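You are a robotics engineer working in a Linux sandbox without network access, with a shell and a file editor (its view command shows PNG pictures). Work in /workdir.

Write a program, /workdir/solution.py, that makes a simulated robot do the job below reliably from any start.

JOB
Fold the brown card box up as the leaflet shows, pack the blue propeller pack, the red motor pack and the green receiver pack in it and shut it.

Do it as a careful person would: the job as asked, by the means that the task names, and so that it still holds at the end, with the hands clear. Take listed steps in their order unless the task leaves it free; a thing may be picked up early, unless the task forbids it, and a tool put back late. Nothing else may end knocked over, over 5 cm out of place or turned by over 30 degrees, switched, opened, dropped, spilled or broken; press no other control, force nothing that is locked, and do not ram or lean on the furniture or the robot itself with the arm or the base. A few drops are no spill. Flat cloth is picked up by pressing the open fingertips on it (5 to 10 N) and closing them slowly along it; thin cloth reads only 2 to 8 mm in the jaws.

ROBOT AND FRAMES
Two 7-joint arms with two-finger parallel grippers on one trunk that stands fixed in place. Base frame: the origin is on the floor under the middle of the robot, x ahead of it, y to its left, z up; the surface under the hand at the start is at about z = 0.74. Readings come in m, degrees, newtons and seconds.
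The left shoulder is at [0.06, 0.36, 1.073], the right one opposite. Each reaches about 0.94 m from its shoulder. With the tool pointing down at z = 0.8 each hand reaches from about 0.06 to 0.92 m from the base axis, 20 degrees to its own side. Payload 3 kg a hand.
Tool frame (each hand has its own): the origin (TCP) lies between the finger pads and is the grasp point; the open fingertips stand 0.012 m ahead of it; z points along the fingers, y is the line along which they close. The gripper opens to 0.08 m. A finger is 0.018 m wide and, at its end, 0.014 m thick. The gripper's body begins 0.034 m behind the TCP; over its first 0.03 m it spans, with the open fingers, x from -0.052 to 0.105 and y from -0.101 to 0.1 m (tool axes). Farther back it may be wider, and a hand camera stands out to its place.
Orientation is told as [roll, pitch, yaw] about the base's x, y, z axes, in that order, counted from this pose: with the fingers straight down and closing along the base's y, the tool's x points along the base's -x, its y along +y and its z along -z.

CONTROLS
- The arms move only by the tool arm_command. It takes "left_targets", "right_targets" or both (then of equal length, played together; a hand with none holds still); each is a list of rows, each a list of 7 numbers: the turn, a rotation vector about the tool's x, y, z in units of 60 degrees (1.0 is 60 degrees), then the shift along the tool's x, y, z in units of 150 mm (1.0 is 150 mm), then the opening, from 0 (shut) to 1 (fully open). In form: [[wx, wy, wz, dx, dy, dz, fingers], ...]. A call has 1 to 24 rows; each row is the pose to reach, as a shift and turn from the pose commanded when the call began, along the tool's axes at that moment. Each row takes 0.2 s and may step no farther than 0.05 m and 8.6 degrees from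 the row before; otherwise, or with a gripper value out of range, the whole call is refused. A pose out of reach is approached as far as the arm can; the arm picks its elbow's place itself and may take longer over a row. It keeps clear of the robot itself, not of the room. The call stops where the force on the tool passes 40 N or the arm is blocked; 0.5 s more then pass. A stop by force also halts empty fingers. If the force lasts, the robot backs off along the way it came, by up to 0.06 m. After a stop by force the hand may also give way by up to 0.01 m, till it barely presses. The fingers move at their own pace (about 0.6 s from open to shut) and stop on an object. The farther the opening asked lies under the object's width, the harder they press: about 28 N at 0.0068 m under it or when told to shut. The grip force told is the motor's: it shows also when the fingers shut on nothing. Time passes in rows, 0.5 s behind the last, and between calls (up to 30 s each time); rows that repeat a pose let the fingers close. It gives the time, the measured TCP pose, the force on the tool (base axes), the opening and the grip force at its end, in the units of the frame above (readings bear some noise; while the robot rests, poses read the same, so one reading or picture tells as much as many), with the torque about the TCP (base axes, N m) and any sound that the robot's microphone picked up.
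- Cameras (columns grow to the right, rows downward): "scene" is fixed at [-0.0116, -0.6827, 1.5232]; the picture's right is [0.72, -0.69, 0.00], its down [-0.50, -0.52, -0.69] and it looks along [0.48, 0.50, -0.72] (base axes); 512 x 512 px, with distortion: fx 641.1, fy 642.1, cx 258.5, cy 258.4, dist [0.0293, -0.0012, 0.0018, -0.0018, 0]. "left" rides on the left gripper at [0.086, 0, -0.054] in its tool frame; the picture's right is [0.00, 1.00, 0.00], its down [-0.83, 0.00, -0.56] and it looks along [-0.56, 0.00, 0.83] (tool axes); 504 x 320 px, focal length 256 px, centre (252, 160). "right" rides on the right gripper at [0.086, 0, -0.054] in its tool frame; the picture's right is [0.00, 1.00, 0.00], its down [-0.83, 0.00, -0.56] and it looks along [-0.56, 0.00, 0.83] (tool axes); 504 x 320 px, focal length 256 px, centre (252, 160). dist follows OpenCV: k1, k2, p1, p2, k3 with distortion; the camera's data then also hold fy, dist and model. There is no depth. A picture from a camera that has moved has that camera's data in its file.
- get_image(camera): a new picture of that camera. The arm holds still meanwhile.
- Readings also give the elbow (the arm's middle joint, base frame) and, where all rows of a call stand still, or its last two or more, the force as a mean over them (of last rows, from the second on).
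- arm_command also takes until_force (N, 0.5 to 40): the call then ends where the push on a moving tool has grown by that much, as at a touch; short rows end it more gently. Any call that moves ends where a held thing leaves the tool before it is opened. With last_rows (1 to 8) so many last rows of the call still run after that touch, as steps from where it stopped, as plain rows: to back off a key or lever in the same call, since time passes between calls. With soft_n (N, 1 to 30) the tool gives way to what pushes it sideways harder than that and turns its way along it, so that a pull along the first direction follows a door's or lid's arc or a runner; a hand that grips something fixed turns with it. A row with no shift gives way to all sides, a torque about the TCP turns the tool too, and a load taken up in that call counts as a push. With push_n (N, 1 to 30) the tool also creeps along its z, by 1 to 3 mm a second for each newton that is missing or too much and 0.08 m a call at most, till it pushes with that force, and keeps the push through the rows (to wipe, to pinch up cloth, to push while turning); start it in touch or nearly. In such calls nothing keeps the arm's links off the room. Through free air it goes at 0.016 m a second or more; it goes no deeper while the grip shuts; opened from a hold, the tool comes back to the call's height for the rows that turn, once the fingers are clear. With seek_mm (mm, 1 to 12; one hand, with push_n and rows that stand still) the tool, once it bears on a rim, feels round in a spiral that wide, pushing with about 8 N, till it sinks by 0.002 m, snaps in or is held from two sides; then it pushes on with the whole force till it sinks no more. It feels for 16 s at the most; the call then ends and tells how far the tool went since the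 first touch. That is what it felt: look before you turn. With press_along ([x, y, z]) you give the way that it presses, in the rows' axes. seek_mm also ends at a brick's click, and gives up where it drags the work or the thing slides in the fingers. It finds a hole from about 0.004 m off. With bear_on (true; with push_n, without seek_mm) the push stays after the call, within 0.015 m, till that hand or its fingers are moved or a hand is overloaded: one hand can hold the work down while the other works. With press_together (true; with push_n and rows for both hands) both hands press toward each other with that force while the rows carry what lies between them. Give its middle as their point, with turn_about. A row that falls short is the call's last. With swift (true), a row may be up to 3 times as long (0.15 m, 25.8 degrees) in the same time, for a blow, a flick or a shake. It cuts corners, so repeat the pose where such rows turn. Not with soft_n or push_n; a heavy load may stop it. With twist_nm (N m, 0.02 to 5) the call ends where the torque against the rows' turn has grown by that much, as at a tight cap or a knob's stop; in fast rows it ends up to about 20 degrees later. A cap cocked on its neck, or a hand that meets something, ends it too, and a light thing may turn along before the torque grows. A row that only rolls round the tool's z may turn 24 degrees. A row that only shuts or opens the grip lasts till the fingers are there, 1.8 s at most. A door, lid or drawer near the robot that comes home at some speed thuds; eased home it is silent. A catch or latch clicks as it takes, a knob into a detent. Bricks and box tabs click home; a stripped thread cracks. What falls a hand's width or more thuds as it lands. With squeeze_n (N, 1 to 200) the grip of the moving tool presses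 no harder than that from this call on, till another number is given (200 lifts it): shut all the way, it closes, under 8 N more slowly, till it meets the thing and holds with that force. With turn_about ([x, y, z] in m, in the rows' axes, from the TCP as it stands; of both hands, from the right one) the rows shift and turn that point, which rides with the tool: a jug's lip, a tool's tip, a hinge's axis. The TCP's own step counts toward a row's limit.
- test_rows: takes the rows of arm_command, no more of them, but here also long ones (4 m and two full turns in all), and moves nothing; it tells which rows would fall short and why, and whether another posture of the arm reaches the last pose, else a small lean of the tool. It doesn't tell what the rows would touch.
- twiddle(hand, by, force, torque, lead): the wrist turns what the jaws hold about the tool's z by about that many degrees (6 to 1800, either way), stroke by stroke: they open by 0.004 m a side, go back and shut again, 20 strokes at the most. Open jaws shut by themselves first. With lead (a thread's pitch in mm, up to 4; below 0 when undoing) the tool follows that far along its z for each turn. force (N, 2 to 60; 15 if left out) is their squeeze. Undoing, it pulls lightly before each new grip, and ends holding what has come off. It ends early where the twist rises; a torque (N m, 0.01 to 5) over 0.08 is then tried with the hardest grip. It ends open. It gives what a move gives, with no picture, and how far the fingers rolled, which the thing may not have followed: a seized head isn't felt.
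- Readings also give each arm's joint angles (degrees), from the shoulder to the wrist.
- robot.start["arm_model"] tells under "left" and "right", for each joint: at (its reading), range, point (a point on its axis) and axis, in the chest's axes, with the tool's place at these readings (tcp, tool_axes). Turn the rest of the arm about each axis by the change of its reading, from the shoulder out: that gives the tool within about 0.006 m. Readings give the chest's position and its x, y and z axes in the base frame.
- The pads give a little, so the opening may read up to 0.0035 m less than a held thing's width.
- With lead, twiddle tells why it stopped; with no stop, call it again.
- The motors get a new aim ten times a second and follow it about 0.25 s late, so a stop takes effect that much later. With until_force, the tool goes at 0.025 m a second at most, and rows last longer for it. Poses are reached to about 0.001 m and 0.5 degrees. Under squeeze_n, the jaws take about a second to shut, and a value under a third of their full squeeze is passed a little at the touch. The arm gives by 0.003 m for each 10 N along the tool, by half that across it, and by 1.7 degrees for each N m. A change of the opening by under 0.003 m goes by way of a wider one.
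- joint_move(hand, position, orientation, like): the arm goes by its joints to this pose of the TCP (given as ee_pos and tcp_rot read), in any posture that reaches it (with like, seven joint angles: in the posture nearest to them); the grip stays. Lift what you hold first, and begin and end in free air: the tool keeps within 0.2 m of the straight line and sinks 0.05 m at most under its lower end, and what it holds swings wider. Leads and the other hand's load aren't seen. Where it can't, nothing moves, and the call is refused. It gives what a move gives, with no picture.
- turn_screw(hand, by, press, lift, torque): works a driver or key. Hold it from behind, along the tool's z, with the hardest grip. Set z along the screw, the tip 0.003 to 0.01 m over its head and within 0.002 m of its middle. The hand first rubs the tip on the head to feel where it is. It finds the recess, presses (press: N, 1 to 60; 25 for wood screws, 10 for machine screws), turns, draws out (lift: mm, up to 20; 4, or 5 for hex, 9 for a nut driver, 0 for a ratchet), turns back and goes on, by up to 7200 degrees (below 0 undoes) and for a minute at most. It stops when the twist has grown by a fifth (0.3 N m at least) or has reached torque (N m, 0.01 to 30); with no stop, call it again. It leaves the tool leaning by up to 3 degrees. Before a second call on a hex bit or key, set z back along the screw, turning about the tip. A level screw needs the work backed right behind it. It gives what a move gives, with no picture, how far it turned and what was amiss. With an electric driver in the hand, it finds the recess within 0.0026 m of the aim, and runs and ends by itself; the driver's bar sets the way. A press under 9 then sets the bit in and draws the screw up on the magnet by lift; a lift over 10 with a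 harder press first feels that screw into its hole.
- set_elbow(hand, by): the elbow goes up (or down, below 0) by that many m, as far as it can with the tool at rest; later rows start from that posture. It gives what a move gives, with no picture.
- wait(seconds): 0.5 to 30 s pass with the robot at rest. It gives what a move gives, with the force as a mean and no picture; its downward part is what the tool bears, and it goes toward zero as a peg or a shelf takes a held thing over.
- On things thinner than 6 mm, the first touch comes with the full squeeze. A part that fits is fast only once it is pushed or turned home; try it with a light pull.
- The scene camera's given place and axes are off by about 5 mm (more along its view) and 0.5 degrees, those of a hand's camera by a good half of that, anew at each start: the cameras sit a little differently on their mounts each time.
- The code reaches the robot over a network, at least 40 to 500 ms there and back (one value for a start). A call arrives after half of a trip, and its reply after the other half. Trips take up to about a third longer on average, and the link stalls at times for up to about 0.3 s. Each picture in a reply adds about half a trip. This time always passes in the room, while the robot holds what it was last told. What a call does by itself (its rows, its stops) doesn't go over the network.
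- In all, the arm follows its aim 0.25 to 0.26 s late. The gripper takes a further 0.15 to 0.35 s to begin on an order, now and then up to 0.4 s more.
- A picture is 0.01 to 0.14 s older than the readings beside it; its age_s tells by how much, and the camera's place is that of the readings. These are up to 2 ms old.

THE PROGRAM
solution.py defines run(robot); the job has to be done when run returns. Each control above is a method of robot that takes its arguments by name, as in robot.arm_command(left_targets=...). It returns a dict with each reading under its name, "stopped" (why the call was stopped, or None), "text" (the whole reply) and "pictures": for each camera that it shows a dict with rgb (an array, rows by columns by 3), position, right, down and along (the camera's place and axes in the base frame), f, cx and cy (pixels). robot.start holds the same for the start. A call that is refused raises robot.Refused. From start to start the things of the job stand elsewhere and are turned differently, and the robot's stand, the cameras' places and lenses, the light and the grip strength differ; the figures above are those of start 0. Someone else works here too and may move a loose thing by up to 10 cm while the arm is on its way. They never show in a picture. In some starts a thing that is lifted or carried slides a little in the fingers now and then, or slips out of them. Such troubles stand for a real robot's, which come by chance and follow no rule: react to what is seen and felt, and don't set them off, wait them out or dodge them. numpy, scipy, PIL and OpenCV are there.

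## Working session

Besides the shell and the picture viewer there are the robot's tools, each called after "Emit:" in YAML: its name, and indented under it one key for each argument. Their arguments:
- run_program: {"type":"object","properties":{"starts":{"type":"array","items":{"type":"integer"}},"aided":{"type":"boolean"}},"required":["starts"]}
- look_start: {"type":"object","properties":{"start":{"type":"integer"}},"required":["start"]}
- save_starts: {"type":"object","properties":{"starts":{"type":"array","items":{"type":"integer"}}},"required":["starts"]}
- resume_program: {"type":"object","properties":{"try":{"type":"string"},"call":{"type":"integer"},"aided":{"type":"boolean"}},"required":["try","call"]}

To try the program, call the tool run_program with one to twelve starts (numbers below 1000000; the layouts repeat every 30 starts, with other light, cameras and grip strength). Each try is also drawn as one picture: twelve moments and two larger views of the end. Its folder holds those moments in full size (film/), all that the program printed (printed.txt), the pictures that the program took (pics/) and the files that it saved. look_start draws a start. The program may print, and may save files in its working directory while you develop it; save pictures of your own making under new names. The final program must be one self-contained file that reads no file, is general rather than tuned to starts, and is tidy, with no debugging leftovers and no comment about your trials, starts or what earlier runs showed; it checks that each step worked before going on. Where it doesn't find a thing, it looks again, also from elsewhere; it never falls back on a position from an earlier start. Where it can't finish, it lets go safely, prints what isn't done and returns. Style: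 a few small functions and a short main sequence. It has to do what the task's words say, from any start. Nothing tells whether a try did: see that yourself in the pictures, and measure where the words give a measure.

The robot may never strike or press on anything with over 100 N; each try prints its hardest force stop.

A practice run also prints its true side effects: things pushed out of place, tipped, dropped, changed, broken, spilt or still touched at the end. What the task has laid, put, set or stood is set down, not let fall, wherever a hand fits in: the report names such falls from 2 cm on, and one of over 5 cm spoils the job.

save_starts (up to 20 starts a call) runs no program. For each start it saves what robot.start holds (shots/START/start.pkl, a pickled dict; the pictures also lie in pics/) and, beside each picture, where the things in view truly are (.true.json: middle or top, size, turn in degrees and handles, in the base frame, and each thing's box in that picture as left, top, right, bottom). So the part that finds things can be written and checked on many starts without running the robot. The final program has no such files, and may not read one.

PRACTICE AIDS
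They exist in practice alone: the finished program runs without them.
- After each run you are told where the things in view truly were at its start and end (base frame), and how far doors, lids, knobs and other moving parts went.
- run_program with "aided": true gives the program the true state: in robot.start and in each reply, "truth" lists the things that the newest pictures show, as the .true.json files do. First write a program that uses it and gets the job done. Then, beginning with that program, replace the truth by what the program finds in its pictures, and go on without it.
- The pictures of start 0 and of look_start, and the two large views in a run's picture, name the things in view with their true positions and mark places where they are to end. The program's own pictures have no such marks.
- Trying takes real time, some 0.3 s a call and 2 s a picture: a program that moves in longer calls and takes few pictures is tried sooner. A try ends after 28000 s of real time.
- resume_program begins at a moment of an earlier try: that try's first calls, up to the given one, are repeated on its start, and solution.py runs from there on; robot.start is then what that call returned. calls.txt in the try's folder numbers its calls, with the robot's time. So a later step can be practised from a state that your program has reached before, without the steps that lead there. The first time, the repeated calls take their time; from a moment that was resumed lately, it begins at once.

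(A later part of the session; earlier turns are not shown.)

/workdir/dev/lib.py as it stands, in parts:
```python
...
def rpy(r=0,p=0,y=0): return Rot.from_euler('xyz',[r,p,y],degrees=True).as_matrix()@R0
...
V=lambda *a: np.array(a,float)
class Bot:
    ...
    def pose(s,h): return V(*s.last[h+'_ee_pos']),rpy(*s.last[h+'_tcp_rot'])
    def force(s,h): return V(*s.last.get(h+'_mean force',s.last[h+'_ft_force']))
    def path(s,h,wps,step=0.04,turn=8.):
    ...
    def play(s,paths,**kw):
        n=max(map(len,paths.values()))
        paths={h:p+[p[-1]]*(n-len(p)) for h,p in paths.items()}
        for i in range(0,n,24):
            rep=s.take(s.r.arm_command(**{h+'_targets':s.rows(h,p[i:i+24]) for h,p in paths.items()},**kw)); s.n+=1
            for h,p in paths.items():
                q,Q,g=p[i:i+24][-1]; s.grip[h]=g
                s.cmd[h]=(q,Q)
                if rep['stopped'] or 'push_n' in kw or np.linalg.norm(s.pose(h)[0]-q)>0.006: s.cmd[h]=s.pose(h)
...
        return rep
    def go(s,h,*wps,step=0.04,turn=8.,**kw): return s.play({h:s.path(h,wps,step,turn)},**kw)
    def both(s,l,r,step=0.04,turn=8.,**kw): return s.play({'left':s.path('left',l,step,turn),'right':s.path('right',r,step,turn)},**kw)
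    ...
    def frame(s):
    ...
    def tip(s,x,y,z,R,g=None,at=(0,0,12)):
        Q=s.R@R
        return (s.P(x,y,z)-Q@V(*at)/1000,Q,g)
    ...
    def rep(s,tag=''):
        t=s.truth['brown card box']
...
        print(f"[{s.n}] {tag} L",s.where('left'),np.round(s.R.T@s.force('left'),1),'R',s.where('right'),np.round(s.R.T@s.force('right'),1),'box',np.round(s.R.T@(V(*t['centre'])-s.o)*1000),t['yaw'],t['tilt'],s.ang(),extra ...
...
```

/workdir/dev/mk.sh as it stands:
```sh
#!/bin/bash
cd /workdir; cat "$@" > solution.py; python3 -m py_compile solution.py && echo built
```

Emit:
resume_program:
  try: "runs/014_start0"
  call: 15
  aided: true

```text
start 0: the program ran to its end; ended at 33 s after 3 calls; force stops 0; side effects: spares box is still touched; picture: runs/015_start0/film.png
truly, at the start (base frame, m): brown card box middle [0.48, -0.162, 0.741], turned -178.0 degrees; blue propeller pack middle [0.34, 0.184, 0.749], turned -122.0 degrees; brown card box inside top [0.48, -0.164, 0.743], turned -178.0 degrees; red motor pack middle [0.422, 0.145, 0.75], turned 77.0 degrees; green receiver pack middle [0.606, 0.153, 0.748], turned 20.0 degrees; box leaflet middle [0.699, -0.17, 0.873], turned -90.0 degrees; brown card box left side middle [0.577, -0.159, 0.741], turned to -0.0 degrees (shut 90.0, open 0.0); brown card box left back ear middle [0.581, -0.27, 0.741], turned to 0.0 degrees (shut 90.0, open 0.0); brown card box back wall middle [0.484, -0.274, 0.741], turned to -0.0 degrees (shut 90.0, open 0.0); brown card box left front ear middle [0.573, -0.046, 0.741], turned to -0.0 degrees (shut 90.0, open 0.0); brown card box inner wall middle [0.473, 0.007, 0.741], turned to 0.0 degrees (shut 90.0, open 0.0); brown card box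 front wall middle [0.476, -0.05, 0.741], turned to -0.0 degrees (shut 90.0, open 0.0); brown card box right side middle [0.383, -0.166, 0.741], turned to -0.0 degrees (shut 90.0, open 0.0); brown card box wall top middle [0.475, -0.021, 0.741], turned to -0.0 degrees (shut 90.0, open 0.0); brown card box right back ear middle [0.387, -0.277, 0.741], turned to 0.0 degrees (shut 90.0, open 0.0); brown card box left lid wing middle [0.575, -0.382, 0.741], turned to 0.0 degrees (shut 90.0, open 0.0)
truly, at the end (base frame, m): brown card box middle [0.45, -0.161, 0.741], turned -178.0 degrees; blue propeller pack middle [0.34, 0.184, 0.749], turned -122.0 degrees; brown card box inside top [0.45, -0.163, 0.743], turned -178.0 degrees; red motor pack middle [0.422, 0.145, 0.75], turned 77.0 degrees; green receiver pack middle [0.606, 0.153, 0.748], turned 20.0 degrees; brown card box right side middle [0.353, -0.164, 0.742], turned to 0.6 degrees (shut 90.0, open 0.0); brown card box right back ear middle [0.356, -0.276, 0.742], turned to 0.2 degrees (shut 90.0, open 0.0); brown card box back wall middle [0.453, -0.273, 0.742], turned to 0.0 degrees (shut 90.0, open 0.0); brown card box right front ear middle [0.35, -0.052, 0.742], turned to -0.0 degrees (shut 90.0, open 0.0); brown card box front wall middle [0.447, -0.049, 0.741], turned to 0.0 degrees (shut 90.0, open 0.0); brown card box left side middle [0.547, -0.158, 0.742], turned to 0.1 degrees (shut 90.0, open 0.0); brown card box wall top middle [0.446, -0.02, 0.741], turned to 0.0 degrees (shut 90.0, open 0.0); brown card box right lid wing middle [0.37, -0.386, 0.742], turned to 0.0 degrees (shut 90.0, open 0.0); brown card box left back ear middle [0.55, -0.27, 0.742], turned to 0.1 degrees (shut 90.0, open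 0.0); brown card box lid middle [0.456, -0.38, 0.742], turned to -0.0 degrees (shut 90.0, open 0.0); brown card box inner wall middle [0.445, 0.008, 0.741], turned to -0.0 degrees (shut 90.0, open 0.0)
truly, parts that move: brown card box left side turns from 90 (shut) to 0 (open) degrees: -0 at the start, -0 to 0.1 on the way, 0.1 at the end; brown card box left back ear turns from 90 (shut) to 0 (open) degrees: 0 at the start, 0 to 0.1 on the way, 0.1 at the end; brown card box back wall turns from 90 (shut) to 0 (open) degrees: -0 at the start, -0 to 0.1 on the way, 0 at the end; brown card box left front ear turns from 90 (shut) to 0 (open) degrees: -0 at the start, -0 to -0 on the way, -0 at the end; brown card box inner wall turns from 90 (shut) to 0 (open) degrees: 0 at the start, 0 to 0 on the way, -0 at the end; brown card box front wall turns from 90 (shut) to 0 (open) degrees: -0 at the start, -0 to -0 on the way, 0 at the end; brown card box right side turns from 90 (shut) to 0 (open) degrees: -0 at the start, -0 to 3.2 on the way, 0.6 at the end; brown card box wall top turns from 90 (shut) to 0 (open) degrees: -0 at the start, -0 to -0 on the way, 0 at the end
[ 0.4567 -0.1616  0.74  ] 1.3847834987832073
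[1] 3 L [  3.  362.4 199.4] [ 0.3 -0.5  0. ] R [-92.8 -28.9   3.5] [-3.5 -0.3 11.2] box [ 0. -0.  1.] -179.0 0 rs=3 
      3.2 [0.6, 0.1, 91.3] [-0.03, -0.36, -0.04] 58.3 4.7 B [-121.9  -28.9    3.8] A [-49.6 -29.    3. ]
[2] 6 L [  3.1 362.5 199.3] [-0.  -0.  -0.2] R [-91.  -28.7   4.9] [ 1.3 -0.9  9.5] box [-4.  1.  1.] -178.0 0  
      0.6 [3.7, -0.2, 91.2] [-0.06, -0.34, 0.04] 45.5 1.2 B [-113.7  -28.6    6.4] A [-54.3 -28.8   2.6]
```

```bash
cd /workdir; cat >> dev/lib.py <<'E'
    def fix2(s,W,tol=0.0004,n=3):
        s.play({h:s.path(h,[w]) for h,w in W.items()})
        for i in range(n):
            E={h:w[0]-s.pose(h)[0] for h,w in W.items()}
            if max(map(np.linalg.norm,E.values()))<tol: break
            s.play({h:s.path(h,[(s.cmd[h][0]+e,None)]) for h,e in E.items()})
E
cat > dev/e14.py <<'E'
def run(robot):
    b=Bot(robot)
    b.frame(); print(b.o,b.a)
    RR=rpy(0,0,0); y=-10
    H=[(None,)]*2
    T=lambda s,x,z:b.tip(s*x,y,z,RR,0,(s*9,0,12))
    b.go('right',T(-1,128,60))
    b.go('left',b.tip(100,200,120,RR,0),T(1,128,60))
    b.both([T(1,128,5)],[T(-1,128,5)])
    b.fix2({'left':T(1,125,1.1),'right':T(-1,125,1.1)}); b.rep('down')
    for k in range(10):
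        d={h:b.R@V(-s*0.0012,0,0)+V(0,0,0.6*(0.741-b.pose(h)[0][2]+0.012)) for h,s in(('left',1),('right',-1))}
        b.play({h:b.path(h,[(b.cmd[h][0]+d[h],None)]+H) for h in d}); b.rep(f'in {k}')
        if (b.R.T@b.force('right'))[0]<-13: break
    P={h:b.cmd[h] for h in b.cmd}
    def arc(h,s,a):
        r=np.radians(a)
        return (P[h][0]+b.R@V(-s*(51*(1-np.cos(r))-1.5*np.sin(r)+min(a,6)*.25),0,51*np.sin(r)-max(0,a-50)*.3)/1000,P[h][1])
    for A in (np.arange(1,4,1.),np.arange(4,8,1.),np.arange(8,15,1.),np.arange(16,25,1.5),np.arange(26,41,2),np.arange(42,57,2)):
        b.both([arc('left',1,a) for a in A]+H,[arc('right',-1,a) for a in A]+H); b.rep(f'{A[-1]}')
E
dev/mk.sh dev/lib.py dev/e14.py; sed -i 's/ or np.linalg.norm(s.pose(h)\[0\]-q)>0.006:/ or "out of reach" in rep["text"]:/' dev/lib.py; dev/mk.sh dev/lib.py dev/e14.py
```

```text
built
built
```

Emit:
resume_program:
  try: "runs/011_start0"
  call: 7
  aided: true

```text
start 0: the program ran to its end; ended at 45 s after 20 calls; force stops 0; side effects: spares box right side is still touched; spares box left side is still touched; picture: runs/016_start0/film.png
truly, at the start (base frame, m): brown card box middle [0.48, -0.162, 0.741], turned -178.0 degrees; blue propeller pack middle [0.34, 0.184, 0.749], turned -122.0 degrees; brown card box inside top [0.48, -0.164, 0.743], turned -178.0 degrees; red motor pack middle [0.422, 0.145, 0.75], turned 77.0 degrees; green receiver pack middle [0.606, 0.153, 0.748], turned 20.0 degrees; box leaflet middle [0.699, -0.17, 0.873], turned -90.0 degrees; brown card box left side middle [0.577, -0.159, 0.741], turned to -0.0 degrees (shut 90.0, open 0.0); brown card box left back ear middle [0.581, -0.27, 0.741], turned to 0.0 degrees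 (shut 90.0, open 0.0); brown card box back wall middle [0.484, -0.274, 0.741], turned to -0.0 degrees (shut 90.0, open 0.0); brown card box left front ear middle [0.573, -0.046, 0.741], turned to -0.0 degrees (shut 90.0, open 0.0); brown card box inner wall middle [0.473, 0.007, 0.741], turned to 0.0 degrees (shut 90.0, open 0.0); brown card box front wall middle [0.476, -0.05, 0.741], turned to -0.0 degrees (shut 90.0, open 0.0); brown card box right side middle [0.383, -0.166, 0.741], turned to -0.0 degrees (shut 90.0, open 0.0); brown card box wall top middle [0.475, -0.021, 0.741], turned to -0.0 degrees (shut 90.0, open 0.0); brown card box right back ear middle [0.387, -0.277, 0.741], turned to 0.0 degrees (shut 90.0, open 0.0); brown card box left lid wing middle [0.575, -0.382, 0.741], turned to 0.0 degrees (shut 90.0, open 0.0)
truly, at the end (base frame, m): brown card box middle [0.459, -0.159, 0.741], turned -177.0 degrees; blue propeller pack middle [0.34, 0.184, 0.749], turned -122.0 degrees; red motor pack middle [0.422, 0.145, 0.75], turned 77.0 degrees; green receiver pack middle [0.606, 0.153, 0.748], turned 20.0 degrees; brown card box left side middle [0.543, -0.155, 0.764], turned to 62.2 degrees (shut 90.0, open 0.0); brown card box right side middle [0.374, -0.163, 0.763], turned to 56.9 degrees (shut 90.0, open 0.0); brown card box left back ear middle [0.548, -0.267, 0.764], turned to 0.1 degrees (shut 90.0, open 0.0); brown card box right back ear middle [0.379, -0.275, 0.763], turned to 0.2 degrees (shut 90.0, open 0.0); brown card box left front ear middle [0.537, -0.043, 0.764], turned to -0.0 degrees (shut 90.0, open 0.0); brown card box right front ear middle [0.369, -0.051, 0.763], turned to 0.0 degrees (shut 90.0, open 0.0); box leaflet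 middle [0.704, -0.17, 0.873], turned -90.0 degrees; brown card box back wall middle [0.465, -0.271, 0.741], turned to 0.1 degrees (shut 90.0, open 0.0); brown card box front wall middle [0.454, -0.047, 0.742], turned to 0.1 degrees (shut 90.0, open 0.0); brown card box wall top middle [0.452, -0.018, 0.742], turned to -0.0 degrees (shut 90.0, open 0.0); brown card box inner wall middle [0.451, 0.01, 0.742], turned to -0.0 degrees (shut 90.0, open 0.0); brown card box left lid wing middle [0.557, -0.377, 0.742], turned to 0.0 degrees (shut 90.0, open 0.0)
truly, parts that move: brown card box left side turns from 90 (shut) to 0 (open) degrees: -0 at the start, -0 to 62.2 on the way, 62.2 at the end; brown card box left back ear turns from 90 (shut) to 0 (open) degrees: 0 at the start, 0 to 0.1 on the way, 0.1 at the end; brown card box back wall turns from 90 (shut) to 0 (open) degrees: -0 at the start, -1.7 to 0.1 on the way, 0.1 at the end; brown card box left front ear turns from 90 (shut) to 0 (open) degrees: -0 at the start, -0 to -0 on the way, -0 at the end; brown card box inner wall turns from 90 (shut) to 0 (open) degrees: 0 at the start, 0 to 0 on the way, -0 at the end; brown card box front wall turns from 90 (shut) to 0 (open) degrees: -0 at the start, -0 to 0.1 on the way, 0.1 at the end; brown card box right side turns from 90 (shut) to 0 (open) degrees: -0 at the start, -0 to 56.9 on the way, 56.9 at the end; brown card box wall top turns from 90 (shut) to 0 (open) degrees: -0 at the start, -0 to -0 on the way, -0 at the end
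[ 0.4566 -0.1617  0.74  ] 1.5284327698764741
[7] down L [133.1 -10.6   0.8] [-7.2 -3.1 11.5] R [-134.   -10.     1.9] [ 0.6 -0.1  0. ] box [ 0. -0.  1.] -179.0 0  
[8] in 0 L [133.1 -10.5   0.7] [-7.5 -3.5 11.4] R [-132.8  -10.     0.9] [ 0.   0.2 -0.1] box [ 0. -0.  1.] -179.0 0  
[9] in 1 L [132.3  -9.7   0.4] [-5.3 -4.2 10. ] R [-131.    -9.9    1.3] [-0.1 -0.1 -0.1] box [ 0. -0.  1.] -179.0 0  
[10] in 2 L [131.8  -9.3   0.4] [-3.5 -4.1  8. ] R [-130.9  -10.     1.2] [-2.6 -0.3 -0. ] box [ 0. -0.  2.] -179.0 0  
[11] in 3 L [131.3  -9.    0.7] [-0.7 -4.1  7.9] R [-131.   -10.1    1.1] [-3.6 -0.   0.5] box [ 0. -0.  2.] -179.0 0  
[12] in 4 L [131.1  -8.6   0.7] [ 3.4 -5.8  6.9] R [-131.   -10.2    1.1] [-7.1  0.1  1.7] box [ 0. -0.  2.] -178.0 0  
[13] in 5 L [131.1  -8.5   0.7] [ 5.4 -5.6  6.5] R [-130.9  -10.3    1.1] [-10.5   0.6   2.6] box [0. 1. 2.] -178.0 0  
[14] in 6 L [131.5  -6.9   0.5] [ 7.5 -3.8  3.6] R [-130.9  -10.5    1. ] [-14.1   0.7   3.5] box [0. 1. 2.] -178.0 0  
[15] 3.0 L [131.5  -5.    1.7] [11.  -2.1  0.3] R [-130.6  -10.7    1. ] [-15.3   0.    1.5] box [0. 2. 2.] -177.0 0  
[16] 7.0 L [132.4  -3.6   5.1] [14.3 -0.6  0.1] R [-129.5  -11.5    4.5] [-15.1  -0.3  -0.5] box [1. 2. 6.] -177.0 0  
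[17] 14.0 L [132.7  -2.6   9.9] [16.7  0.2 -0.2] R [-129.2  -11.6   11.2] [-16.7   0.3  -0.2] box [ 2.  3. 11.] -177.0 0 bw=-2 
[18] 23.5 L [133.3  -1.6  19.6] [23.9  0.6 -0.3] R [-128.6  -12.5   18. ] [-23.8  -0.3  -0.3] box [ 2.  3. 19.] -176.0 1 bw=-2 rs=1 
[19] 40 L [121.4  -3.7  33. ] [12.6  1.1  4.1] R [-118.1  -10.9   33.1] [-14.9  -0.4   6.4] box [2. 3. 1.] -177.0 0 rs=39 ls=41 
[20] 56 L [108.3  -5.   40.3] [6.8 0.3 4. ] R [-105.1  -10.2   44. ] [-13.2  -1.7  12.8] box [3. 3. 1.] -177.0 0 rs=57 ls=62
```

```bash
cd /workdir; ls; ls dev runs; cat dev/lib.py; cat dev/e14.py; cat dev/mk.sh dev/out.sh dev/mont.py
```

```text
__pycache__
dev
parts.py
pics
runs
shots
solution.py
start0
dev:
e1.py
e10.py
e11.py
e12.py
e13.py
e14.py
e2.py
e3.py
e4.py
e5.py
e6.py
e7.py
e8.py
e9.py
kin.py
lib.py
mk.sh
mont.py
out.sh
vis.py

runs:
003_start0
004_start0
005_start0
006_start0
007_start0
008_start0
009_start0
010_start0
011_start0
012_start0
013_start0
014_start0
015_start0
016_start0
import numpy as np, cv2, json
from scipy.spatial.transform import Rotation as Rot, Slerp
np.set_printoptions(precision=4,suppress=True,linewidth=200)
R0=np.diag([-1.,1,-1])
def rpy(r=0,p=0,y=0): return Rot.from_euler('xyz',[r,p,y],degrees=True).as_matrix()@R0
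def rz(a): return Rot.from_euler('z',a,degrees=True).as_matrix()
def rx(a): return Rot.from_euler('x',a,degrees=True).as_matrix()
def ry(a): return Rot.from_euler('y',a,degrees=True).as_matrix()
V=lambda *a: np.array(a,float)
class Bot:
    def __init__(s,robot):
        s.r=robot; s.last=robot.start; s.cmd={}; s.grip={}; s.truth={}; s.n=0
        for h in('left','right'):
            s.cmd[h]=s.pose(h); s.grip[h]=min(1,max(0,s.last[h+'_gripper_width']/0.08))
        s.take(robot.start)
    def take(s,rep):
        if 'left_ee_pos' in rep: s.last=rep
        t=rep.get('truth')
        if t:
            if isinstance(t,dict): t=t.get('things',t)
            s.fresh={x['name'].replace('brown card box ','') for x in t}
            for x in t: s.truth[x['name'].replace('brown card box ','')]=x
        return rep
    def pose(s,h): return V(*s.last[h+'_ee_pos']),rpy(*s.last[h+'_tcp_rot'])
    def force(s,h): return V(*s.last.get(h+'_mean force',s.last[h+'_ft_force']))
    def path(s,h,wps,step=0.04,turn=8.):
        p,R=s.cmd[h]; g=s.grip[h]; out=[]
        for w in wps:
            q=p if w[0] is None else np.array(w[0],float); Q=R if len(w)<2 or w[1] is None else w[1]
            if len(w)>2 and w[2] is not None: g=w[2]
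            rv=Rot.from_matrix(R.T@Q).as_rotvec()
            n=max(1,int(np.ceil(max(np.linalg.norm(q-p)/step,np.degrees(np.linalg.norm(rv))/turn)-1e-6)))
            for i in range(1,n+1): out.append((p+(q-p)*i/n,R@Rot.from_rotvec(rv*i/n).as_matrix(),g))
            p,R=q,Q
        return out
    def rows(s,h,ps):
        p,R=s.cmd[h]
        return [[*map(float,np.degrees(Rot.from_matrix(R.T@Q).as_rotvec())/60),*map(float,R.T@(q-p)/0.15),float(g)] for q,Q,g in ps]
    def play(s,paths,**kw):
        n=max(map(len,paths.values()))
        paths={h:p+[p[-1]]*(n-len(p)) for h,p in paths.items()}
        for i in range(0,n,24):
            rep=s.take(s.r.arm_command(**{h+'_targets':s.rows(h,p[i:i+24]) for h,p in paths.items()},**kw)); s.n+=1
            for h,p in paths.items():
                q,Q,g=p[i:i+24][-1]; s.grip[h]=g
                s.cmd[h]=(q,Q)
                if rep['stopped'] or 'push_n' in kw or "out of reach" in rep["text"]: s.cmd[h]=s.pose(h)
            if rep['stopped']: print('  stop:',rep['stopped'][11:75]) if 'as was asked' not in rep['stopped'] else None; break
        return rep
    def go(s,h,*wps,step=0.04,turn=8.,**kw): return s.play({h:s.path(h,wps,step,turn)},**kw)
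    def both(s,l,r,step=0.04,turn=8.,**kw): return s.play({'left':s.path('left',l,step,turn),'right':s.path('right',r,step,turn)},**kw)
    def look(s,c):
        s.n+=1; return s.take(s.r.get_image(camera=c))['pictures'][c]
    def ang(s): return ' '.join(''.join(w[0] for w in k.split())+'=%.0f'%v['now'] for k,v in s.truth.items() if 'now' in v and abs(v['now'])>0.9 and k in s.fresh)
    def frame(s):
        t=s.truth['brown card box']; 
        a=t['yaw']+180
        M={'brown card box':(0,0),'left side':(71.5,0),'right side':(-71.5,0),'front wall':(0,86.6),'back wall':(0,-86.6)}
        if abs(s.truth.get('back wall',{'now':9})['now'])<3: M['lid']=(0,-137.5)
        if abs(s.truth.get('front wall',{'now':9})['now'])<3: M['wall top']=(0,137.5)
        k=[n for n in M if n in s.fresh]
        A=np.array([complex(*M[n]) for n in k])/1000; B=np.array([complex(*s.truth[n].get('pivot',s.truth[n]['centre'])[:2]) for n in k])
        if len(k)>=4: a=np.degrees(np.angle(np.sum((B-B.mean())*np.conj(A-A.mean()))))
        c=B.mean()-A.mean()*np.exp(1j*np.radians(a))
        s.o=V(c.real,c.imag,0.74); s.a=(a+180)%360-180; s.R=rz(s.a)
    def P(s,x,y,z): return s.o+s.R@V(x,y,z)/1000
    def tip(s,x,y,z,R,g=None,at=(0,0,12)):
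        Q=s.R@R
        return (s.P(x,y,z)-Q@V(*at)/1000,Q,g)
    def where(s,h,at=(0,0,12)):
        p,R=s.pose(h); return np.round(s.R.T@(p+R@V(*at)/1000-s.o)*1000,1)
    def rep(s,tag=''):
        t=s.truth['brown card box']
        extra=[l for l in s.last['text'].split('\n') if not l.startswith(('left_','right_','chest','clock','left joints','right joints','stop'))]
        print(f"[{s.n}] {tag} L",s.where('left'),np.round(s.R.T@s.force('left'),1),'R',s.where('right'),np.round(s.R.T@s.force('right'),1),'box',np.round(s.R.T@(V(*t['centre'])-s.o)*1000),t['yaw'],t['tilt'],s.ang(),extra or '')
    def fix(s,h,w,tol=0.0004,n=3):
        # go to a pose and take out what is left of the error
        s.go(h,w); 
        for i in range(n):
            e=w[0]-s.pose(h)[0]
            if np.linalg.norm(e)<tol: break
            s.go(h,(s.cmd[h][0]+e,None))
        return np.round((s.cmd[h][0]-s.pose(h)[0])*1000,1)
    def press(s,h,x,y,R,n=12,g=None,z=3):
        s.go(h,s.tip(x,y,z+6,R,g)); s.go(h,s.tip(x,y,z-3,R),step=0.0008,until_force=2)
        s.go(h,*[(None,)]*3,push_n=n,bear_on=True)
    def drag(s,h,x,y,d,turn=0,R=None,n=14):
        R=rpy(0,0,0) if R is None else R
        s.go(h,s.tip(x,y,20,R,1),s.tip(x,y,7,R,1))
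        s.go(h,s.tip(x,y,0,R,1),step=0.0008,until_force=2)
        s.go(h,*[(None,)]*3,push_n=n)
        p,Q=s.cmd[h]
        s.go(h,(p+V(*d,0),rz(turn)@Q),step=0.004,turn=1.5,push_n=n)
        s.go(h,(s.cmd[h][0]+V(0,0,0.03),None)); s.frame(); print('drag ->',s.o,s.a)
    def fix2(s,W,tol=0.0004,n=3):
        s.play({h:s.path(h,[w]) for h,w in W.items()})
        for i in range(n):
            E={h:w[0]-s.pose(h)[0] for h,w in W.items()}
            if max(map(np.linalg.norm,E.values()))<tol: break
            s.play({h:s.path(h,[(s.cmd[h][0]+e,None)]) for h,e in E.items()})
def run(robot):
    b=Bot(robot)
    b.frame(); print(b.o,b.a)
    RR=rpy(0,0,0); y=-10
    H=[(None,)]*2
    T=lambda s,x,z:b.tip(s*x,y,z,RR,0,(s*9,0,12))
    b.go('right',T(-1,128,60))
    b.go('left',b.tip(100,200,120,RR,0),T(1,128,60))
    b.both([T(1,128,5)],[T(-1,128,5)])
    b.fix2({'left':T(1,125,1.1),'right':T(-1,125,1.1)}); b.rep('down')
    for k in range(10):
        d={h:b.R@V(-s*0.0012,0,0)+V(0,0,0.6*(0.741-b.pose(h)[0][2]+0.012)) for h,s in(('left',1),('right',-1))}
        b.play({h:b.path(h,[(b.cmd[h][0]+d[h],None)]+H) for h in d}); b.rep(f'in {k}')
        if (b.R.T@b.force('right'))[0]<-13: break
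    P={h:b.cmd[h] for h in b.cmd}
    def arc(h,s,a):
        r=np.radians(a)
        return (P[h][0]+b.R@V(-s*(51*(1-np.cos(r))-1.5*np.sin(r)+min(a,6)*.25),0,51*np.sin(r)-max(0,a-50)*.3)/1000,P[h][1])
    for A in (np.arange(1,4,1.),np.arange(4,8,1.),np.arange(8,15,1.),np.arange(16,25,1.5),np.arange(26,41,2),np.arange(42,57,2)):
        b.both([arc('left',1,a) for a in A]+H,[arc('right',-1,a) for a in A]+H); b.rep(f'{A[-1]}')
#!/bin/bash
cd /workdir; cat "$@" > solution.py; python3 -m py_compile solution.py && echo built
d=$(ls -d /workdir/runs/* | tail -1); cat $d/printed.txt
import sys
from PIL import Image, ImageDraw
# usage: mont.py out cols scale files...
out,cols,sc=sys.argv[1],int(sys.argv[2]),float(sys.argv[3]); fs=sys.argv[4:]
ims=[]
for f in fs:
    im=Image.open(f).convert('RGB')
    if ('_left' in f or '_right' in f): im=im.rotate(180)
    im=im.resize((int(im.width*sc),int(im.height*sc)),Image.LANCZOS)
    ImageDraw.Draw(im).text((3,3),f.split('/')[-1],fill=(255,255,0))
    ims.append(im)
w=max(i.width for i in ims);h=max(i.height for i in ims)
W=Image.new('RGB',(w*cols,h*((len(ims)+cols-1)//cols)))
for i,im in enumerate(ims): W.paste(im,((i%cols)*w,(i//cols)*h))
W.save(out)
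```

```bash
cd /workdir; cat dev/vis.py; cat dev/kin.py; cat parts.py; cat runs/016_start0/printed.txt; cat runs/016_start0/calls.txt | cut -c1-150
```

```text
import numpy as np, cv2, json
from PIL import Image
def load(f):
    c=json.load(open(f.replace('.png','.json')))
    c={k:(np.array(v) if isinstance(v,list) else v) for k,v in c.items()}
    c['rgb']=np.array(Image.open(f).convert('RGB')); return c
def project(c,P):
    d=np.asarray(P)-c['position']; z=d@c['along']; x=d@c['right']/z; y=d@c['down']/z
    if 'dist' in c:
        k1,k2,p1,p2,k3=c['dist']; r=x*x+y*y; q=1+k1*r+k2*r*r+k3*r**3
        x,y=x*q+2*p1*x*y+p2*(r+2*x*x),y*q+p1*(r+2*y*y)+2*p2*x*y
    return np.stack([c['cx']+c['f']*x,c['cy']+c.get('fy',c['f'])*y],-1),z
def top(c,o,yaw,xr,yr,res,z):
    # picture: up=+x, left=+y
    xs=np.arange(xr[1],xr[0],-res); ys=np.arange(yr[1],yr[0],-res)
    X,Y=np.meshgrid(xs,ys,indexing='ij'); a=np.radians(yaw)
    P=np.stack([o[0]+X*np.cos(a)-Y*np.sin(a),o[1]+X*np.sin(a)+Y*np.cos(a),0*X+z],-1)
    uv,zz=project(c,P); uv[zz<0.01]=-10
    return cv2.remap(c['rgb'],uv[...,0].astype('f4'),uv[...,1].astype('f4'),cv2.INTER_CUBIC)
import numpy as np, pickle
from scipy.spatial.transform import Rotation as Rot
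M=pickle.load(open('/workdir/shots/0/start.pkl','rb'))['arm_model']
CH=np.array([0,0,1.073])
def fk(h,q):
    m=M[h]; R=np.eye(3); t=np.zeros(3); P=[];A=[]
    for i in range(7):
        p=R@np.array(m['point'][i])+t; a=R@np.array(m['axis'][i]); a/=np.linalg.norm(a); P.append(p+CH);A.append(a)
        Q=Rot.from_rotvec(a*np.radians(q[i]-m['at'][i])).as_matrix(); R=Q@R; t=Q@(t-p)+p
    return R@np.array(m['tcp'])+t+CH, R@np.array(m['tool_axes']).T, np.array(P), np.array(A)
def ik(h,p,R,q0=None,it=60):
    m=M[h]; q=np.array(m['at'] if q0 is None else q0,float); lo,hi=np.array(m['range']).T
    for _ in range(it):
        x,Q,P,A=fk(h,q)
        e=np.r_[p-x,0.3*Rot.from_matrix(R@Q.T).as_rotvec()]
        J=np.vstack([np.cross(A,x-P).T,0.3*A.T]); Ji=J.T@np.linalg.inv(J@J.T+1e-4*np.eye(6))
        n=np.zeros(7); n[2]=-np.radians(q[2]-10)*0.2; n[4]=-np.radians(q[4])*0.1
        d=Ji@e+(np.eye(7)-Ji@J)@n; d*=min(1,0.3/max(abs(d).max(),1e-9))
        q=np.clip(q+np.degrees(d),lo,hi)
        if np.linalg.norm(e)<2e-4 and abs(d).max()<2e-3: break
    return q,np.linalg.norm(e)
def spheres(h,q,g=1.):
    x,R,P,A=fk(h,q); S=[]
    def add(n,pts,r): S.extend((n,p,r) for p in pts)
    L=lambda a,b,n: np.linspace(a,b,n)
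    T=lambda *v: x+R@np.array(v)/1000
    for z in(-46,-70,-90):
        for xx in(-18,18): add('hand',L(T(xx,-90,z),T(xx,90,z),13),0.013)
    add('cam',[T(86,0,-56)],0.023); add('cam',L(T(30,0,-90),T(80,0,-62),5),0.008)
    for s in(-1,1):
        add('finger',L(T(0,s*(7+40*g),4),T(0,s*(16+40*g),-30),5),0.009)
    add('l7',L(T(0,0,-115),T(0,0,-255),7),0.046); add('l7',[T(0,-60,-128),T(0,60,-128)],0.028)
    W=P[5]; a=A[5]
    add('l6',L(W,T(0,0,-207),3),0.05); add('l6',L(W-a*0.02,W+a*0.085,4),0.05)
    E=P[3]; u=(W-E)/np.linalg.norm(W-E)
    add('l5',L(W+a*0.085,W+a*0.07-A[4]*np.sign(A[4]@u)*0.16,5),0.04); add('l5',L(W-A[4]*np.sign(A[4]@u)*0.17,W-A[4]*np.sign(A[4]@u)*0.36,6),0.06)
    add('elbow',L(E-A[3]*0.06,E+A[3]*0.06,3),0.06)
    return S
def clear(Sa,Sb):
    a=np.array([s[1] for s in Sa]);b=np.array([s[1] for s in Sb])
    d=np.linalg.norm(a[:,None]-b[None],axis=2)-np.array([s[2] for s in Sa])[:,None]-np.array([s[2] for s in Sb])[None]
    i,j=np.unravel_index(d.argmin(),d.shape); return round(d.min()*1000),Sa[i][0],Sb[j][0]
if __name__=='__main__':
    np.set_printoptions(precision=3,suppress=True)
    print(fk('left',[24.0, 44.1, 19.1, 112.6, -7.2, 15.5, -43.9])[0],[0.5094, -0.0898, 0.7568])
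    for h,q in(('left',[24.0, 44.1, 19.1, 112.6, -7.2, 15.5, -43.9]),('right',[25.6, 17.9, -5.1, 166.6, -18.0, -4.4, 36.5])):
        x,R,P,A=fk(h,q); print(x,A[5],ik(h,x,R))
import json,glob,numpy as np
al={}
for s in range(30):
    for c in ['scene','left','right']:
        for t in json.load(open(f'/workdir/shots/{s}/pics/000_{c}.true.json'))['things']:
            al.setdefault(s,{})[t['name']]=t
acc={}
for s,a in al.items():
    b=a['brown card box']; c=np.array(b['centre']); 
    y=np.radians(b['yaw'])
    R=np.array([[np.cos(y),-np.sin(y),0],[np.sin(y),np.cos(y),0],[0,0,1]])
    for n,t in a.items():
        if 'pivot' in t:
            d=acc.setdefault(n,{})
            for k in ['centre','pivot']: d.setdefault(k,[]).append(R.T@(np.array(t[k])-c))
            d.setdefault('axis',[]).append(R.T@np.array(t['axis']))
            if 'handles' in t: d.setdefault('handle',[]).append(R.T@(np.array(t['handles'][0])-c))
            d.setdefault('so',[]).append(t['shut_open']+[t['now']])
np.set_printoptions(precision=1,suppress=True)
for n,d in acc.items():
    print(n[15:].ljust(16),len(d['so']),{k:(np.mean(v,0)*(1000 if k not in('so','axis') else 1)) for k,v in d.items()})
for s in al:
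    a=al[s]
    print(s,[(a[n]['centre'][:2],a[n]['yaw']) for n in ['brown card box','box leaflet'] if n in a],[(n[:1],a[n]['centre'][:2],a[n]['yaw']) for n in a if 'pack' in n], [(n,a[n]['centre']) for n in a if 'carton' in n or 'switch' in n][:2])
[ 0.4566 -0.1617  0.74  ] 1.5284327698764741
[7] down L [133.1 -10.6   0.8] [-7.2 -3.1 11.5] R [-134.   -10.     1.9] [ 0.6 -0.1  0. ] box [ 0. -0.  1.] -179.0 0  
[8] in 0 L [133.1 -10.5   0.7] [-7.5 -3.5 11.4] R [-132.8  -10.     0.9] [ 0.   0.2 -0.1] box [ 0. -0.  1.] -179.0 0  
[9] in 1 L [132.3  -9.7   0.4] [-5.3 -4.2 10. ] R [-131.    -9.9    1.3] [-0.1 -0.1 -0.1] box [ 0. -0.  1.] -179.0 0  
[10] in 2 L [131.8  -9.3   0.4] [-3.5 -4.1  8. ] R [-130.9  -10.     1.2] [-2.6 -0.3 -0. ] box [ 0. -0.  2.] -179.0 0  
[11] in 3 L [131.3  -9.    0.7] [-0.7 -4.1  7.9] R [-131.   -10.1    1.1] [-3.6 -0.   0.5] box [ 0. -0.  2.] -179.0 0  
[12] in 4 L [131.1  -8.6   0.7] [ 3.4 -5.8  6.9] R [-131.   -10.2    1.1] [-7.1  0.1  1.7] box [ 0. -0.  2.] -178.0 0  
[13] in 5 L [131.1  -8.5   0.7] [ 5.4 -5.6  6.5] R [-130.9  -10.3    1.1] [-10.5   0.6   2.6] box [0. 1. 2.] -178.0 0  
[14] in 6 L [131.5  -6.9   0.5] [ 7.5 -3.8  3.6] R [-130.9  -10.5    1. ] [-14.1   0.7   3.5] box [0. 1. 2.] -178.0 0  
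[15] 3.0 L [131.5  -5.    1.7] [11.  -2.1  0.3] R [-130.6  -10.7    1. ] [-15.3   0.    1.5] box [0. 2. 2.] -177.0 0  
[16] 7.0 L [132.4  -3.6   5.1] [14.3 -0.6  0.1] R [-129.5  -11.5    4.5] [-15.1  -0.3  -0.5] box [1. 2. 6.] -177.0 0  
[17] 14.0 L [132.7  -2.6   9.9] [16.7  0.2 -0.2] R [-129.2  -11.6   11.2] [-16.7   0.3  -0.2] box [ 2.  3. 11.] -177.0 0 bw=-2 
[18] 23.5 L [133.3  -1.6  19.6] [23.9  0.6 -0.3] R [-128.6  -12.5   18. ] [-23.8  -0.3  -0.3] box [ 2.  3. 19.] -176.0 1 bw=-2 rs=1 
[19] 40 L [121.4  -3.7  33. ] [12.6  1.1  4.1] R [-118.1  -10.9   33.1] [-14.9  -0.4   6.4] box [2. 3. 1.] -177.0 0 rs=39 ls=41 
[20] 56 L [108.3  -5.   40.3] [6.8 0.3 4. ] R [-105.1  -10.2   44. ] [-13.2  -1.7  12.8] box [3. 3. 1.] -177.0 0 rs=57 ls=62 
1 1.5 s arm_command
2 1.8 s get_image
3 4.1 s arm_command
4 6.1 s arm_command
5 7.5 s arm_command
6 9.8 s arm_command
7 10.7 s arm_command
8 12.7 s arm_command
9 15.8 s arm_command
10 17.0 s arm_command
11 17.9 s arm_command
12 19.1 s arm_command
13 20.0 s arm_command
14 21.0 s arm_command
15 22.3 s arm_command
16 23.7 s arm_command
17 25.0 s arm_command
18 26.4 s arm_command
19 27.7 s arm_command
20 29.1 s arm_command
21 30.5 s arm_command
22 32.2 s arm_command
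23 34.2 s arm_command
24 36.7 s arm_command
25 39.1 s arm_command
26 41.9 s arm_command
27 44.6 s arm_command
```

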